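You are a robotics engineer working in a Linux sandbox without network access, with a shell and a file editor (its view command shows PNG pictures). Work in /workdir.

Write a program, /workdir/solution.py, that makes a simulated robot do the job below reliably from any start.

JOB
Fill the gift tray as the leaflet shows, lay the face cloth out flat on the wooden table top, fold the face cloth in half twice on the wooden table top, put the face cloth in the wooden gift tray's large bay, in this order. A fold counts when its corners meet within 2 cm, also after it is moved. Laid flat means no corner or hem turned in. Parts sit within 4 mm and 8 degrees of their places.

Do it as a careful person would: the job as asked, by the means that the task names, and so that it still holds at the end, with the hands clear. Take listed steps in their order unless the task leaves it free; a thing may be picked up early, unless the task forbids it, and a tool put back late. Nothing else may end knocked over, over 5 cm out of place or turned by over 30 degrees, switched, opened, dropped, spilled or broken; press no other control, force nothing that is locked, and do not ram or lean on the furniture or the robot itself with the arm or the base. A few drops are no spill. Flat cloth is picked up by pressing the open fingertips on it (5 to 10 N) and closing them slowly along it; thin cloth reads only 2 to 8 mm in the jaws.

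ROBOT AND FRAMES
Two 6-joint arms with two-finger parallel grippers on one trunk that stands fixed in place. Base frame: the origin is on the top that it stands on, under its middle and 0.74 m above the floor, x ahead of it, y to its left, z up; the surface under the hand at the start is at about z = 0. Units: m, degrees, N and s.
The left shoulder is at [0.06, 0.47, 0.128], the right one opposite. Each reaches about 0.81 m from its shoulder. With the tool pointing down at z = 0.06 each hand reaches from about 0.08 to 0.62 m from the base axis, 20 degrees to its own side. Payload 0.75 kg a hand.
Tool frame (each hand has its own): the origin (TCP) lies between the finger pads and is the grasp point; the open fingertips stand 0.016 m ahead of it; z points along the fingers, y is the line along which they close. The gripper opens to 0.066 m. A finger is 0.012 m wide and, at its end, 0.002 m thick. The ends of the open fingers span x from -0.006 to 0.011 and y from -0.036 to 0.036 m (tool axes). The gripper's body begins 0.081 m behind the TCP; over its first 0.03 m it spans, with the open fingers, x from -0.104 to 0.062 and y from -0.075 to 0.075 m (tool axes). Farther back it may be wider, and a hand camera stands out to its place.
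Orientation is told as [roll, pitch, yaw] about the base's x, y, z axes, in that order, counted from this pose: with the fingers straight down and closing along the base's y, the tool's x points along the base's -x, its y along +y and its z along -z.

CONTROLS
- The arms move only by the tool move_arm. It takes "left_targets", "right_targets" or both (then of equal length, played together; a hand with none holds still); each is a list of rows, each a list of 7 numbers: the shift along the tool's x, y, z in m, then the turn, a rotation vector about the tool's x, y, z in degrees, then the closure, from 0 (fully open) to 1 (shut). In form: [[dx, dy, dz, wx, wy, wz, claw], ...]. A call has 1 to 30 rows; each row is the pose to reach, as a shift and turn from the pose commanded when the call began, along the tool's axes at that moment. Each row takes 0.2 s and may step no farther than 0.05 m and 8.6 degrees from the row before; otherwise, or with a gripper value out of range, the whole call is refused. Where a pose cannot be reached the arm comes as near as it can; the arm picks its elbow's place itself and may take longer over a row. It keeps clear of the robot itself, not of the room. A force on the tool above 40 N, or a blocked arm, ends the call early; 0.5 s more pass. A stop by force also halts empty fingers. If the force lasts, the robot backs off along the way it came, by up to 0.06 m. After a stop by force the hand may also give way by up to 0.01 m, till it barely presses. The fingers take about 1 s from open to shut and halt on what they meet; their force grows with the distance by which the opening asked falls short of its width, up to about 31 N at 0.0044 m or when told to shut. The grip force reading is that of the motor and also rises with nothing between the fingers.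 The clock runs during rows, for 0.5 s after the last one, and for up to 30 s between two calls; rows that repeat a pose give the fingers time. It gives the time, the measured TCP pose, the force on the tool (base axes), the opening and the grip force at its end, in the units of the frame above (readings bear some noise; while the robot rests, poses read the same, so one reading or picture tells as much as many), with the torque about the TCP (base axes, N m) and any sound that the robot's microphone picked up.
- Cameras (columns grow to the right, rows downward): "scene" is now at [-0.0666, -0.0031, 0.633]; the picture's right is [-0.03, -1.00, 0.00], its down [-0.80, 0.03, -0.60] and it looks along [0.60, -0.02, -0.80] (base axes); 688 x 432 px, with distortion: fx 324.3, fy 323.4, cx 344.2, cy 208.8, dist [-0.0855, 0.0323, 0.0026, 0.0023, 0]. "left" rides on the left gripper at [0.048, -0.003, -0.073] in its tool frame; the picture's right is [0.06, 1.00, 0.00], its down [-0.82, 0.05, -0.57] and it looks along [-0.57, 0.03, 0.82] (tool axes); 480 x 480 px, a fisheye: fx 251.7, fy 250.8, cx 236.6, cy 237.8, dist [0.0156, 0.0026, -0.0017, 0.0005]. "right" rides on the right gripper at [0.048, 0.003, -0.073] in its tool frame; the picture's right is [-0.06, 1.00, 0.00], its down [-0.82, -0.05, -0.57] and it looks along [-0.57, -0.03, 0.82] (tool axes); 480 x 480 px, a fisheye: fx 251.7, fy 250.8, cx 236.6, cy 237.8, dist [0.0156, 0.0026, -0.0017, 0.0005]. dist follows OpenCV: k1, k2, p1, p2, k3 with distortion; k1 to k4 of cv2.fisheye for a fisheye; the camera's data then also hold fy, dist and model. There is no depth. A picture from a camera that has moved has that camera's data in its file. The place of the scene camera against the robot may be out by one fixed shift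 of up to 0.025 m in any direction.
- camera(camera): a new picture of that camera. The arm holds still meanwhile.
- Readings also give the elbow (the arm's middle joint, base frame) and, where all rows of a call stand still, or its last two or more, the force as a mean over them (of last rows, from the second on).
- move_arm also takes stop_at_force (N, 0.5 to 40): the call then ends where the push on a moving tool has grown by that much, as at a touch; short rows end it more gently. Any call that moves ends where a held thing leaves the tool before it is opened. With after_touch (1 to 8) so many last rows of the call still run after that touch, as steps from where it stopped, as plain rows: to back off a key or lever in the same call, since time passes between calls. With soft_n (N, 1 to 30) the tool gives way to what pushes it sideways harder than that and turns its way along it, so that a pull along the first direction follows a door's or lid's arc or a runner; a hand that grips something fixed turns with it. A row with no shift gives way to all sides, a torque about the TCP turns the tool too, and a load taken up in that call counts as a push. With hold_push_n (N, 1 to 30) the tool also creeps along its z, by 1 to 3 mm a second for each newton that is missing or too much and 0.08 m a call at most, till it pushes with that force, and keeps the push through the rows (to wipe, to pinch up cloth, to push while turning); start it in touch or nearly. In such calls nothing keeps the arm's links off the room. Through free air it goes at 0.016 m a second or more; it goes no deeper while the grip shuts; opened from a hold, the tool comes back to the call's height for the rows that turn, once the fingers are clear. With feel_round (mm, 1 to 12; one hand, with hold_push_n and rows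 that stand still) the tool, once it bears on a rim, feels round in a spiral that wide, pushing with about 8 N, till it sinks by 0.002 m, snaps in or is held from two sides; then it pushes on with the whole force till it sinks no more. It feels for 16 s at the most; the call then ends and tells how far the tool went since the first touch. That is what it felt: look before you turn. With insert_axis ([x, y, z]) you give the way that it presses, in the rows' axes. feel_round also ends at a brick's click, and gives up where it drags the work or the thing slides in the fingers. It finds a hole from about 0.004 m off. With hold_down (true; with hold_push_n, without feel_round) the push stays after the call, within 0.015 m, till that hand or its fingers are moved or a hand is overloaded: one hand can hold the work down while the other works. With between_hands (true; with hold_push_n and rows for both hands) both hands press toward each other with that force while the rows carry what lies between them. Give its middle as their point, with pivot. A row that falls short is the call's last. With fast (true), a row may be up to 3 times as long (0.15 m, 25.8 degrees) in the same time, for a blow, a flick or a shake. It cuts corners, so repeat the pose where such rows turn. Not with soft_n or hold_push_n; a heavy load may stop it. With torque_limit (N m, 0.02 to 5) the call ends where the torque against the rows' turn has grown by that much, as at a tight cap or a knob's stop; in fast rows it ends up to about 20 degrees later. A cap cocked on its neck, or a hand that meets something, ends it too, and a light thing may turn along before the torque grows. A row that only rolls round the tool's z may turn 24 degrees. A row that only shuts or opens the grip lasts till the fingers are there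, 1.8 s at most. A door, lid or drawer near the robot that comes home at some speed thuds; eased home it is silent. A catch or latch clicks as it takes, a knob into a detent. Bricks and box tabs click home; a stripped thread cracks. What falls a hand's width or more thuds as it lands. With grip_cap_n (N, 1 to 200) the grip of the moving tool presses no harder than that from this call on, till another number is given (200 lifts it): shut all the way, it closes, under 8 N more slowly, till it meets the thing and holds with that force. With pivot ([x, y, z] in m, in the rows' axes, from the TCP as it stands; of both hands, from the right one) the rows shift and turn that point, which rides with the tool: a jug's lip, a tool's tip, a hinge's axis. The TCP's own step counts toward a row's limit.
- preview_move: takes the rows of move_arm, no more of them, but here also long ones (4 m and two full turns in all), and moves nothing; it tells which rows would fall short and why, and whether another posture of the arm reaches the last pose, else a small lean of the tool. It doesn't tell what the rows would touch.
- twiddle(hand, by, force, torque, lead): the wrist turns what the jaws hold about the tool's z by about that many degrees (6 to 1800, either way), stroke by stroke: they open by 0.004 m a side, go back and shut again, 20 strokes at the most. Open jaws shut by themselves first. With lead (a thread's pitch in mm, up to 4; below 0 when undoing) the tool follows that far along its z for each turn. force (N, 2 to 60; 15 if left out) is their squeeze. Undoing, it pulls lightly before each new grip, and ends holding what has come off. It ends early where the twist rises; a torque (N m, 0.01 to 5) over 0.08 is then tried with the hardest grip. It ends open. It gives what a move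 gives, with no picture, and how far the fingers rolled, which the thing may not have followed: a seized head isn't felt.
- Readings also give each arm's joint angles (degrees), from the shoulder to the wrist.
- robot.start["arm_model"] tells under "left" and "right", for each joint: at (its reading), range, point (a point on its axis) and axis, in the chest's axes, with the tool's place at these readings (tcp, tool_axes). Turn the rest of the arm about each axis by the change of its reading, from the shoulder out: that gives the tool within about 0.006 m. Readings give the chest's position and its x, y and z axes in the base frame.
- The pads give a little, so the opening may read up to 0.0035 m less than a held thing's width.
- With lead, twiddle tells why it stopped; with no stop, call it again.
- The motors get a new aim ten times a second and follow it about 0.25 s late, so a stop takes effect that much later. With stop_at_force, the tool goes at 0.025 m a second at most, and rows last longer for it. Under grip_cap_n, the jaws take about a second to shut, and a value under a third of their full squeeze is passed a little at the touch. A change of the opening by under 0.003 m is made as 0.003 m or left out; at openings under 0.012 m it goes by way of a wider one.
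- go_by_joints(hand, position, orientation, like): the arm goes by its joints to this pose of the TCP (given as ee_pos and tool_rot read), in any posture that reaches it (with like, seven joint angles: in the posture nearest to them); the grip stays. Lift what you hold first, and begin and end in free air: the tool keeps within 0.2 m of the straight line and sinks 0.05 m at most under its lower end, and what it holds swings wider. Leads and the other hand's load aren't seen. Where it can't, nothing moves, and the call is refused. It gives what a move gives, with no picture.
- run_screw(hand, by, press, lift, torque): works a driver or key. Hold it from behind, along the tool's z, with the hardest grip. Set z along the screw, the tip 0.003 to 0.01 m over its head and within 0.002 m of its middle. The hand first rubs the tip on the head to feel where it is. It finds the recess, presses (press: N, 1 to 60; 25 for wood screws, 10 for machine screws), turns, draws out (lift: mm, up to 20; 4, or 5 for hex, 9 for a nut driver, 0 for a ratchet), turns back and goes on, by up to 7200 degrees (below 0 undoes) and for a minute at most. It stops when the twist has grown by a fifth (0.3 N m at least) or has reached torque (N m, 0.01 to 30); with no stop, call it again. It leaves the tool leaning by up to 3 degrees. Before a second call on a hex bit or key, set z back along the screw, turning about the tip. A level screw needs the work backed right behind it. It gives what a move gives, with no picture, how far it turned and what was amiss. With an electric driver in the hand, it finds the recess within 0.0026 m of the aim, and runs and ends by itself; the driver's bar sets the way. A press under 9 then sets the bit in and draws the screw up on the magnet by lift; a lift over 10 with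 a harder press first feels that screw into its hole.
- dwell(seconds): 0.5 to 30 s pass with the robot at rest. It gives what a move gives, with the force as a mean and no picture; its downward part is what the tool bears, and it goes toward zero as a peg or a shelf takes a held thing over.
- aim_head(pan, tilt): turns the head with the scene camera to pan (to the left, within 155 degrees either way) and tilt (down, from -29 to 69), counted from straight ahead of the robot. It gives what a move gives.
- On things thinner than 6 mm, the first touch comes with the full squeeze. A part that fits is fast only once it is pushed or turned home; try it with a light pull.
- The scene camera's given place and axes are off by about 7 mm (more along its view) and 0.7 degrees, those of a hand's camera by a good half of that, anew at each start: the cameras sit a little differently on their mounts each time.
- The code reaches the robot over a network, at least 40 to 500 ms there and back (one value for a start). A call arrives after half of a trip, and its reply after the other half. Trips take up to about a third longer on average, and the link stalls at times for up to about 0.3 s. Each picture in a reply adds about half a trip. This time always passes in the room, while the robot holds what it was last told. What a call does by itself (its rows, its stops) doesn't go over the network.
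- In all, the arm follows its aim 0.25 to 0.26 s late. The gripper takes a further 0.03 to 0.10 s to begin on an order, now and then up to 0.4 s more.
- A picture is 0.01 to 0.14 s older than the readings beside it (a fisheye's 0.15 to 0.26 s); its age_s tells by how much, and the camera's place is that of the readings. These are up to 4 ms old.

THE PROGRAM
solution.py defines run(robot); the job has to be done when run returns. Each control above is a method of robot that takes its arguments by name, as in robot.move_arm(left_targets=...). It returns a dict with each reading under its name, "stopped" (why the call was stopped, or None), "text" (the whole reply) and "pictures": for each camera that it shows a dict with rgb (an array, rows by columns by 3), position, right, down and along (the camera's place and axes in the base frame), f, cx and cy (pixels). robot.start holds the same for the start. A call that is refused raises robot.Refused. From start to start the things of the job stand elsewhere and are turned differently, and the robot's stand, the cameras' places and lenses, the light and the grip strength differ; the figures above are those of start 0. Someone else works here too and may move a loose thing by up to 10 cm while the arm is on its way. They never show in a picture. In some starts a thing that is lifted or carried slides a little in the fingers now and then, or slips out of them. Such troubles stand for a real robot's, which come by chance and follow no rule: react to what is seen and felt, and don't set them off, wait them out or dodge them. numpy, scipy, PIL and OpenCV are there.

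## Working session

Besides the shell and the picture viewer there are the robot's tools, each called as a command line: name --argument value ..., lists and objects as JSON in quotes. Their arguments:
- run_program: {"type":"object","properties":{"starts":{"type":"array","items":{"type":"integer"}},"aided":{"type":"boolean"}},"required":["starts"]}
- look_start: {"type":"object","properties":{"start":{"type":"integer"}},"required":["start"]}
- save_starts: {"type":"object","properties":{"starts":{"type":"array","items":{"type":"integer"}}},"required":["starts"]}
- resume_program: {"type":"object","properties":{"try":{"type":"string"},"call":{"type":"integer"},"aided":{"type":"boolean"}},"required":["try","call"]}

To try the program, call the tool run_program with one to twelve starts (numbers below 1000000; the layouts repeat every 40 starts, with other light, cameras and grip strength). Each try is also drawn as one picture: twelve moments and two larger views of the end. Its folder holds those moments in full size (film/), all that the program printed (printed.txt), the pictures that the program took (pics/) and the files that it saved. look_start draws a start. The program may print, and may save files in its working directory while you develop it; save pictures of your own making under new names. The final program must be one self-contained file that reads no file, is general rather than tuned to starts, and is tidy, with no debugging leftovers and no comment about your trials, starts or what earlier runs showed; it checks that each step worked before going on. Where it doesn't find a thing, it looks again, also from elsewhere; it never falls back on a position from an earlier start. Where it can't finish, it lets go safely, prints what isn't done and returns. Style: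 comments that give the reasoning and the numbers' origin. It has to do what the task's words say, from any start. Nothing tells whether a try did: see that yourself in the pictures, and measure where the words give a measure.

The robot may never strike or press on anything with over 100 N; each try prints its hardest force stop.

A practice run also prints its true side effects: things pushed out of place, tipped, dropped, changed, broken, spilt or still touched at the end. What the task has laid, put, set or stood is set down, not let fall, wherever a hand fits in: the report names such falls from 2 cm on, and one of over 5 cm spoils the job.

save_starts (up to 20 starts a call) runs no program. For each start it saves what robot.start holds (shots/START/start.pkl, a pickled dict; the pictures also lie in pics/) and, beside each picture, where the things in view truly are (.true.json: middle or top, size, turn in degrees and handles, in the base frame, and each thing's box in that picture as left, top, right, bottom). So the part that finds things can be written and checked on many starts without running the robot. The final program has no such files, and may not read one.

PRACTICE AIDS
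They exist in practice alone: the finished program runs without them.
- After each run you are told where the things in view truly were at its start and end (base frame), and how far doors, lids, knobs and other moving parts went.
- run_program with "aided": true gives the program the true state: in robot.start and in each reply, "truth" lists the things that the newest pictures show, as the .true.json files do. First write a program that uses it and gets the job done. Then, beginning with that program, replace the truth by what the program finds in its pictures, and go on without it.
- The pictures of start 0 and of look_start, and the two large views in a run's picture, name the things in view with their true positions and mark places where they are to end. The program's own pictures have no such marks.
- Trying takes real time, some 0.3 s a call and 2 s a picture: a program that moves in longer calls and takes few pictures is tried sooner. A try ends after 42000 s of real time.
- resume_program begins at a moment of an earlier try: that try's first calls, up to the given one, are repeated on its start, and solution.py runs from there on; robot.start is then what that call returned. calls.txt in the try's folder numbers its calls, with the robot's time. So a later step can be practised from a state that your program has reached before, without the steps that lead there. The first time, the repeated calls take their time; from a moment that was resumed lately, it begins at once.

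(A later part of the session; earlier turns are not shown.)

```bash
cd /workdir && wc -l src/*.py && cat src/d_arm.py
```

```text
   172 src/a_geom.py
   352 src/b_fit.py
   102 src/c_things.py
   288 src/d_arm.py
   108 src/dbgtools.py
   152 src/dev0.py
   119 src/e_cal.py
    59 src/exp.py
   470 src/f_parts.py
   165 src/g_outline.py
   370 src/h_cloth.py
    28 src/i_run.py
  2185 src/prog.py
  4570 total
from c_things import *
# ----------------------------------------------------------------------------
# The arms.  All planning is done in true poses; an Arm turns them into commands,
# allowing for its joints' zero errors, their sag and their friction.
# ----------------------------------------------------------------------------
UPPER_ARM, FOREARM, HAND = vec(0.06, 0, 0.30), 0.30, 0.20       # links, from robot.start["arm_model"]
# The joints' ranges, narrowed so that neither the elbow (straight at 11) nor the wrist (at 0) gets stretched,
# and the forearm doesn't fold onto the shoulder (at about 160).
JOINT_LOW, JOINT_HIGH = vec(-170, -100, 24, -170, 15, -170), vec(170, 68, 155, 170, 122, 170)
WRIST_TO_TOOL = vec([0, 0, 1], [0, 1, 0], [-1, 0, 0])
FRICTION = vec(0.15, 0.5, 0.35, 0.25, 0.25, 0.2)    # degrees that each joint trails its aim, rather less than more
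FULL_OPENING = 0.066
FINGERTIP = vec(0.003, 0, 0.016)                    # middle of the fingers' ends, tool frame
TOUCH, SLIP = 'touch', 'slip'       # the stops of a move that are to be expected


class Trouble(Exception):
    """A step can't go on as planned."""


def claw_for(opening):
    return float(np.clip(1 - opening / FULL_OPENING, 0, 1))


def tips_at(xy, z, R):
    """The tool's pose that puts the middle of the fingertips there."""
    return pose(at(xy, z), R) @ pose(-FINGERTIP)


def tips_of(T):
    return apply(T, FINGERTIP)


def forward(shoulder, q):
    R = turn([0, 0, q[0]]) @ turn([0, q[1], 0])
    p = shoulder + R @ UPPER_ARM
    R = R @ turn([0, q[2] - 90, 0])
    p = p + FOREARM * R[:, 0]
    R = R @ Rotation.from_euler('XYX', q[3:], degrees=True).as_matrix()
    return pose(p + HAND * R[:, 0], R @ WRIST_TO_TOOL)


def inverse(shoulder, T):
    """Joint angles (elbow up) for a tool pose; beyond reach the arm comes out stretched."""
    w = T[:3, 3] - HAND * T[:3, 2] - shoulder
    upper, d = np.linalg.norm(UPPER_ARM), np.linalg.norm(w)
    rise = np.degrees(np.arcsin(w[2] / d))
    a, b = (np.degrees(np.arccos(np.clip((u * u + d * d - v * v) / (2 * u * d), -1, 1)))
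            for u, v in ((upper, FOREARM), (FOREARM, upper)))
    q0, q1 = heading(w), heading(UPPER_ARM[::2]) - rise - a
    q2 = 90 - q1 + b - rise
    M = (turn([0, 0, q0]) @ turn([0, q1 + q2 - 90, 0])).T @ T[:3, :3] @ WRIST_TO_TOOL.T
    wrist = np.arctan2(M[1, 0], -M[2, 0]), np.arccos(np.clip(M[0, 0], -1, 1)), np.arctan2(M[0, 1], M[0, 2])
    return np.r_[q0, q1, q2, np.degrees(wrist)]


class Arm:
    def __init__(self, side, start):
        self.side = side
        self.shoulder = vec(0.06, 0.47 if side == 'left' else -0.47, 0.128)
        self.zero_errors, self.shift = np.zeros(6), np.zeros(3)     # found by calibrate()
        self.sag = np.zeros(6)                                      # learnt from every free move
        self.update(start)
        self.command, self.claw = self.read, claw_for(self.width)
        self.aim, self.unsure = self.pose, False        # a stop leaves the command known only roughly
        self.told_mount = np.linalg.inv(self.read) @ View(start['pictures'][side]).told
        self.mount = self.told_mount

    def update(self, reply):
        self.read = pose(reply[self.side + '_ee_pos'], tool_axes(reply[self.side + '_tool_rot']))
        self.width, self.angles = reply[self.side + '_grip_width'], reply[self.side + '_joint angles']

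    def true(self, read):
        return pose(self.shift) @ forward(self.shoulder, inverse(self.shoulder, read) + self.zero_errors)

    @property
    def pose(self):
        return self.true(self.read)

    def joints(self, T):
        """What the joints read when the tool is truly at T."""
        return inverse(self.shoulder, pose(-self.shift) @ T) - self.zero_errors

    def reaches(self, T):
        q = self.joints(T)
        return bool(np.all((q > JOINT_LOW) & (q < JOINT_HIGH)))

    def eased(self, T):
        """T, or if that is just too far, T leant outward about the fingertips, which brings the wrist nearer."""
        tips = tips_of(T)
        axis = at(toward(heading(tips - self.shoulder) - 90), 0)
        leant = (tips_at(tips, tips[2], turn(lean * axis) @ T[:3, :3]) for lean in (4, 8, 12))
        return T if self.reaches(T) else next(filter(self.reaches, leant), T)

    def way(self, T0, T):
        """The shift and turn from T0 to T; the long way round if the wrist's stop bars the short one."""
        d = offset(T, T0)
        if abs((self.joints(T) - self.joints(T0))[5] - d[3:] @ T0[:3, 2]) > 180:
            d[3:] -= 360 * unit(d[3:])
        return d

    def commands(self, poses):
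        """Commands that lead each joint by its friction, in the direction that it has to go."""
        q = inverse(self.shoulder, self.read)
        lead = np.clip(inverse(self.shoulder, self.command) - q - self.sag, -FRICTION, FRICTION)
        out = []
        for T in poses:
            if not self.reaches(T) and self.reaches(self.aim):      # it may start out at full stretch
                raise Trouble('the %s hand cannot reach %s' % (self.side, T[:3, 3].round(2)))
            q, before = self.joints(T), q
            lead = np.clip(lead + 4 * (q - before), -FRICTION, FRICTION)
            out.append(forward(self.shoulder, q + self.sag + lead))
        return out

    def learn_sag(self):
        """What a joint at rest in free air trails by beyond its friction is sag."""
        trail = inverse(self.shoulder, self.command) - inverse(self.shoulder, self.read)
        self.sag = np.clip(np.clip(self.sag, trail - FRICTION, trail + FRICTION), -3, 3)

    def fingers(self, tool):
        """The fingers as part of a scene: first their tips, then the rest."""
        return [(finger_model(self.width, *span), tool) for span in ((-0.025, 0.016), (-0.06, -0.025))]


class Body:
    """The robot: both arms, their moves and the cameras."""

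    def __init__(self, robot):
        self.robot = robot
        self.left, self.right = self.arms = Arm('left', robot.start), Arm('right', robot.start)
        self.scene_pose = None
        self.at_rest = True
        self.setbacks = Trouble, robot.Refused, ValueError, cv2.error       # the last two: a picture allows no fit

    def call(self, control, **arguments):
        """Runs a control and takes in its readings.  Gives TOUCH or SLIP if it was stopped by one."""
        reply = getattr(self.robot, control)(**arguments)
        self.at_rest = control == 'dwell'
        why = reply.get('stopped') or 'out of reach' * ('out of reach' in reply['text'])
        for arm in self.arms:
            arm.update(reply)
        if not why or 'as was asked' in why:
            return TOUCH if why else None
        log('  STOP', why[:120])  #dbg
        for arm in self.arms:       # any other stop ends the commands where the tools are
            arm.command, arm.aim = arm.read, arm.pose
        if 'left the' not in why:
            raise Trouble('an arm is held up')
        return SLIP

    def move(self, goals, step=0.04, rows=1, touching=False, **options):
        """Runs the arms through their waypoints together.  Gives why the move was stopped, or None.

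        goals: {arm: [(pose or None, opening or None), ...]}, None keeping what is.
        """
        paths = {arm: [(arm.aim, arm.claw)] for arm in goals}
        for waypoints in zip(*goals.values()):
            legs = []
            for (arm, path), (T, opening) in zip(paths.items(), waypoints):
                T0, claw0 = path[-1]
                legs.append((path, T0, claw0, np.zeros(6) if T is None else arm.way(T0, arm.eased(T)),
                             0 if opening is None else claw_for(opening) - claw0))
            # Rows may be 0.05 m and 8.6 degrees; the margin is for the friction lead.
            n = int(np.ceil(max([rows] + [max(np.linalg.norm(d[:3]) / step, np.linalg.norm(d[3:]) / 6.5) - 1e-6
                                          for _, _, _, d, _ in legs])))
            for path, T0, claw0, d, closing in legs:
                path += [(nudged(T0, d * k / n), claw0 + closing * k / n) for k in range(1, n + 1)]
        plans = {arm: list(zip(arm.commands([T for T, _ in path[1:]]), path[1:])) for arm, path in paths.items()}
        for first in range(0, len(next(iter(plans.values()))), 30):
            stopped = self.play({arm: plan[first:first + 30] for arm, plan in plans.items()}, options)
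            if stopped:
                return stopped
        if not touching:
            for arm in goals:
                if not (arm.unsure and self.rejoin(arm, arm.aim)):
                    arm.learn_sag()
        return None

    def play(self, plans, options):
        """One call of move_arm.  Rows count from the commanded pose, so that is kept track of."""
        targets = {}
        for arm, plan in plans.items():
            steps = [(np.linalg.inv(arm.command) @ command, claw) for command, (_, claw) in plan]
            targets[arm.side + '_targets'] = [
                np.r_[D[:3, 3], rotvec_of(D[:3, :3]), np.clip(claw, 0, 1)].tolist() for D, claw in steps]
            arm.claw = steps[-1][1]
        stopped = self.call('move_arm', **targets, **options)
        for arm, plan in plans.items():
            arm.unsure |= bool(stopped)
            if not stopped:
                arm.command, (arm.aim, _) = plan[-1]
            elif stopped == TOUCH:      # that leaves the command on its way, as far as the tool has got
                command, aim = min([(arm.command, arm.aim)] + [(command, aim) for command, (aim, _) in plan],
                                   key=lambda pair: np.linalg.norm(offset(pair[1], arm.pose)[:3]))
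                arm.command, arm.aim = command, aim
            log('   %s %s aim %s err %s w %.4f %s' % (arm.side[0], len(plan), mm(arm.aim[:3, 3]), mmdeg(offset(arm.pose, plan[-1][1][0])), arm.width, (stopped or '')[:150]))  #dbg
        return stopped

    def go(self, arm, *poses, opening=None, **options):
        return self.move({arm: [(T, opening) for T in poses]}, **options)

    def settle(self, arms, within=0.001, tries=8):
        """Repeats the aims till friction has let the tools get there."""
        for _ in range(tries):
            gaps = {arm: offset(arm.pose, arm.aim) for arm in arms}
            off = [arm for arm, d in gaps.items() if np.linalg.norm(d[:3]) > within or np.linalg.norm(d[3:]) > 0.8]
            if any(np.linalg.norm(gaps[arm][:3]) > 0.02 for arm in off):
                raise Trouble('an arm is held up')      # pushing on would only press harder
            if not off or self.move({arm: [(None, None)] for arm in off}):
                return

    def grip(self, arms, opening, rows=1, **options):
        """Moves the fingers alone, so that a tool in touch keeps its push."""
        targets = {}
        for arm in arms:
            claws = np.linspace(arm.claw, arm.claw if opening is None else claw_for(opening), rows + 1)[1:]
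            arm.claw = claws[-1]
            targets[arm.side + '_targets'] = [[0] * 6 + [float(claw)] for claw in claws]
        return self.call('move_arm', **targets, **options)

    def rejoin(self, arm, T):
        """A short free move by joints.  Unlike rows it names its end outright, so it settles the
        commanded pose, which stops and pressing leave uncertain by a centimetre.  False if refused."""
        T = arm.eased(T)
        [command] = arm.commands([T])
        angles = Rotation.from_matrix(command[:3, :3] @ FINGERS_DOWN).as_euler('xyz', degrees=True)
        try:
            stopped = self.call('go_by_joints', hand=arm.side, position=command[:3, 3].tolist(),
                                orientation=angles.tolist(), like=arm.angles)
        except self.robot.Refused:      # as when the hands are close together
            return False
        if not stopped:
            arm.command, arm.aim, arm.unsure = command, T, False
        log('   %s rejoin aim %s err %s w %.4f %s' % (arm.side[0], mm(T[:3, 3]), mmdeg(offset(arm.pose, T)), arm.width, (stopped or '')[:150]))  #dbg
        return True

    def lift(self, arms, height):
        """Takes the hands up out of a touch, which has shifted their commands by an unknown height."""
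        arms = [arm for arm in arms if not self.rejoin(arm, pose(UP * height) @ arm.pose)]
        goals = {arm: [(pose(UP * (height + 0.01)) @ arm.pose, None)] for arm in arms}
        if goals and not self.move(goals, touching=True):
            for arm in arms:
                shift = pose(UP * (arm.pose - arm.aim)[2, 3])
                arm.command, arm.aim = shift @ arm.command, shift @ arm.aim

    def set_free(self):
        """After any trouble: sets down whatever the hands still hold, right below, and takes them clear."""
        self.call('dwell', seconds=0.5)     # jaws that have just lost their load are still closing
        shut = [arm for arm in self.arms if arm.claw > 0.99]
        holding = [arm for arm in shut if arm.width > 0.002]
        for _ in range(3 if holding else 0):    # the joints' friction can pass for a touch, but not thrice
            if not self.move({arm: [(pose(UP * min(0, 0.016 - tips_of(arm.pose)[2])) @ arm.pose, None)]
                              for arm in holding}, 0.005, touching=True, stop_at_force=6):
                break
        if shut:
            self.grip(shut, min(max(arm.width for arm in shut) + 0.03, FULL_OPENING))
        self.lift([arm for arm in self.arms if tips_of(arm.pose)[2] < 0.07], 0.06)
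        self.lift([arm for arm in self.arms if np.linalg.norm(offset(arm.pose, arm.aim)[:3]) > 0.01], 0.01)

    def persist(self, step, tries):
        """Repeats a step till it tells that the work is done.  After trouble it lets go safely and goes on."""
        troubled = False
        for _ in range(tries):
            try:
                if troubled:
                    self.set_free()
                troubled = False
                if step():
                    return True
            except self.setbacks as trouble:
                print('Trying again, since', trouble)
                log('TROUBLE', trouble)  #dbg
                troubled = True
        return False

    def look(self, arm=None):
        """A balanced picture, from a hand or else the head, with its camera's true pose."""
        if not self.at_rest and arm:        # a hand's picture is up to 0.26 s old
            self.call('dwell', seconds=0.5)
        name = arm.side if arm else 'scene'
        view = View(self.robot.camera(camera=name)['pictures'][name])
        if arm:
            view.read = view.told @ np.linalg.inv(arm.told_mount)
            view.tool = arm.true(view.read)
            view.T, view.fingers = view.tool @ arm.mount, arm.fingers(view.tool)
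        elif self.scene_pose is not None:
            view.T = self.scene_pose
        return balance(view)
```

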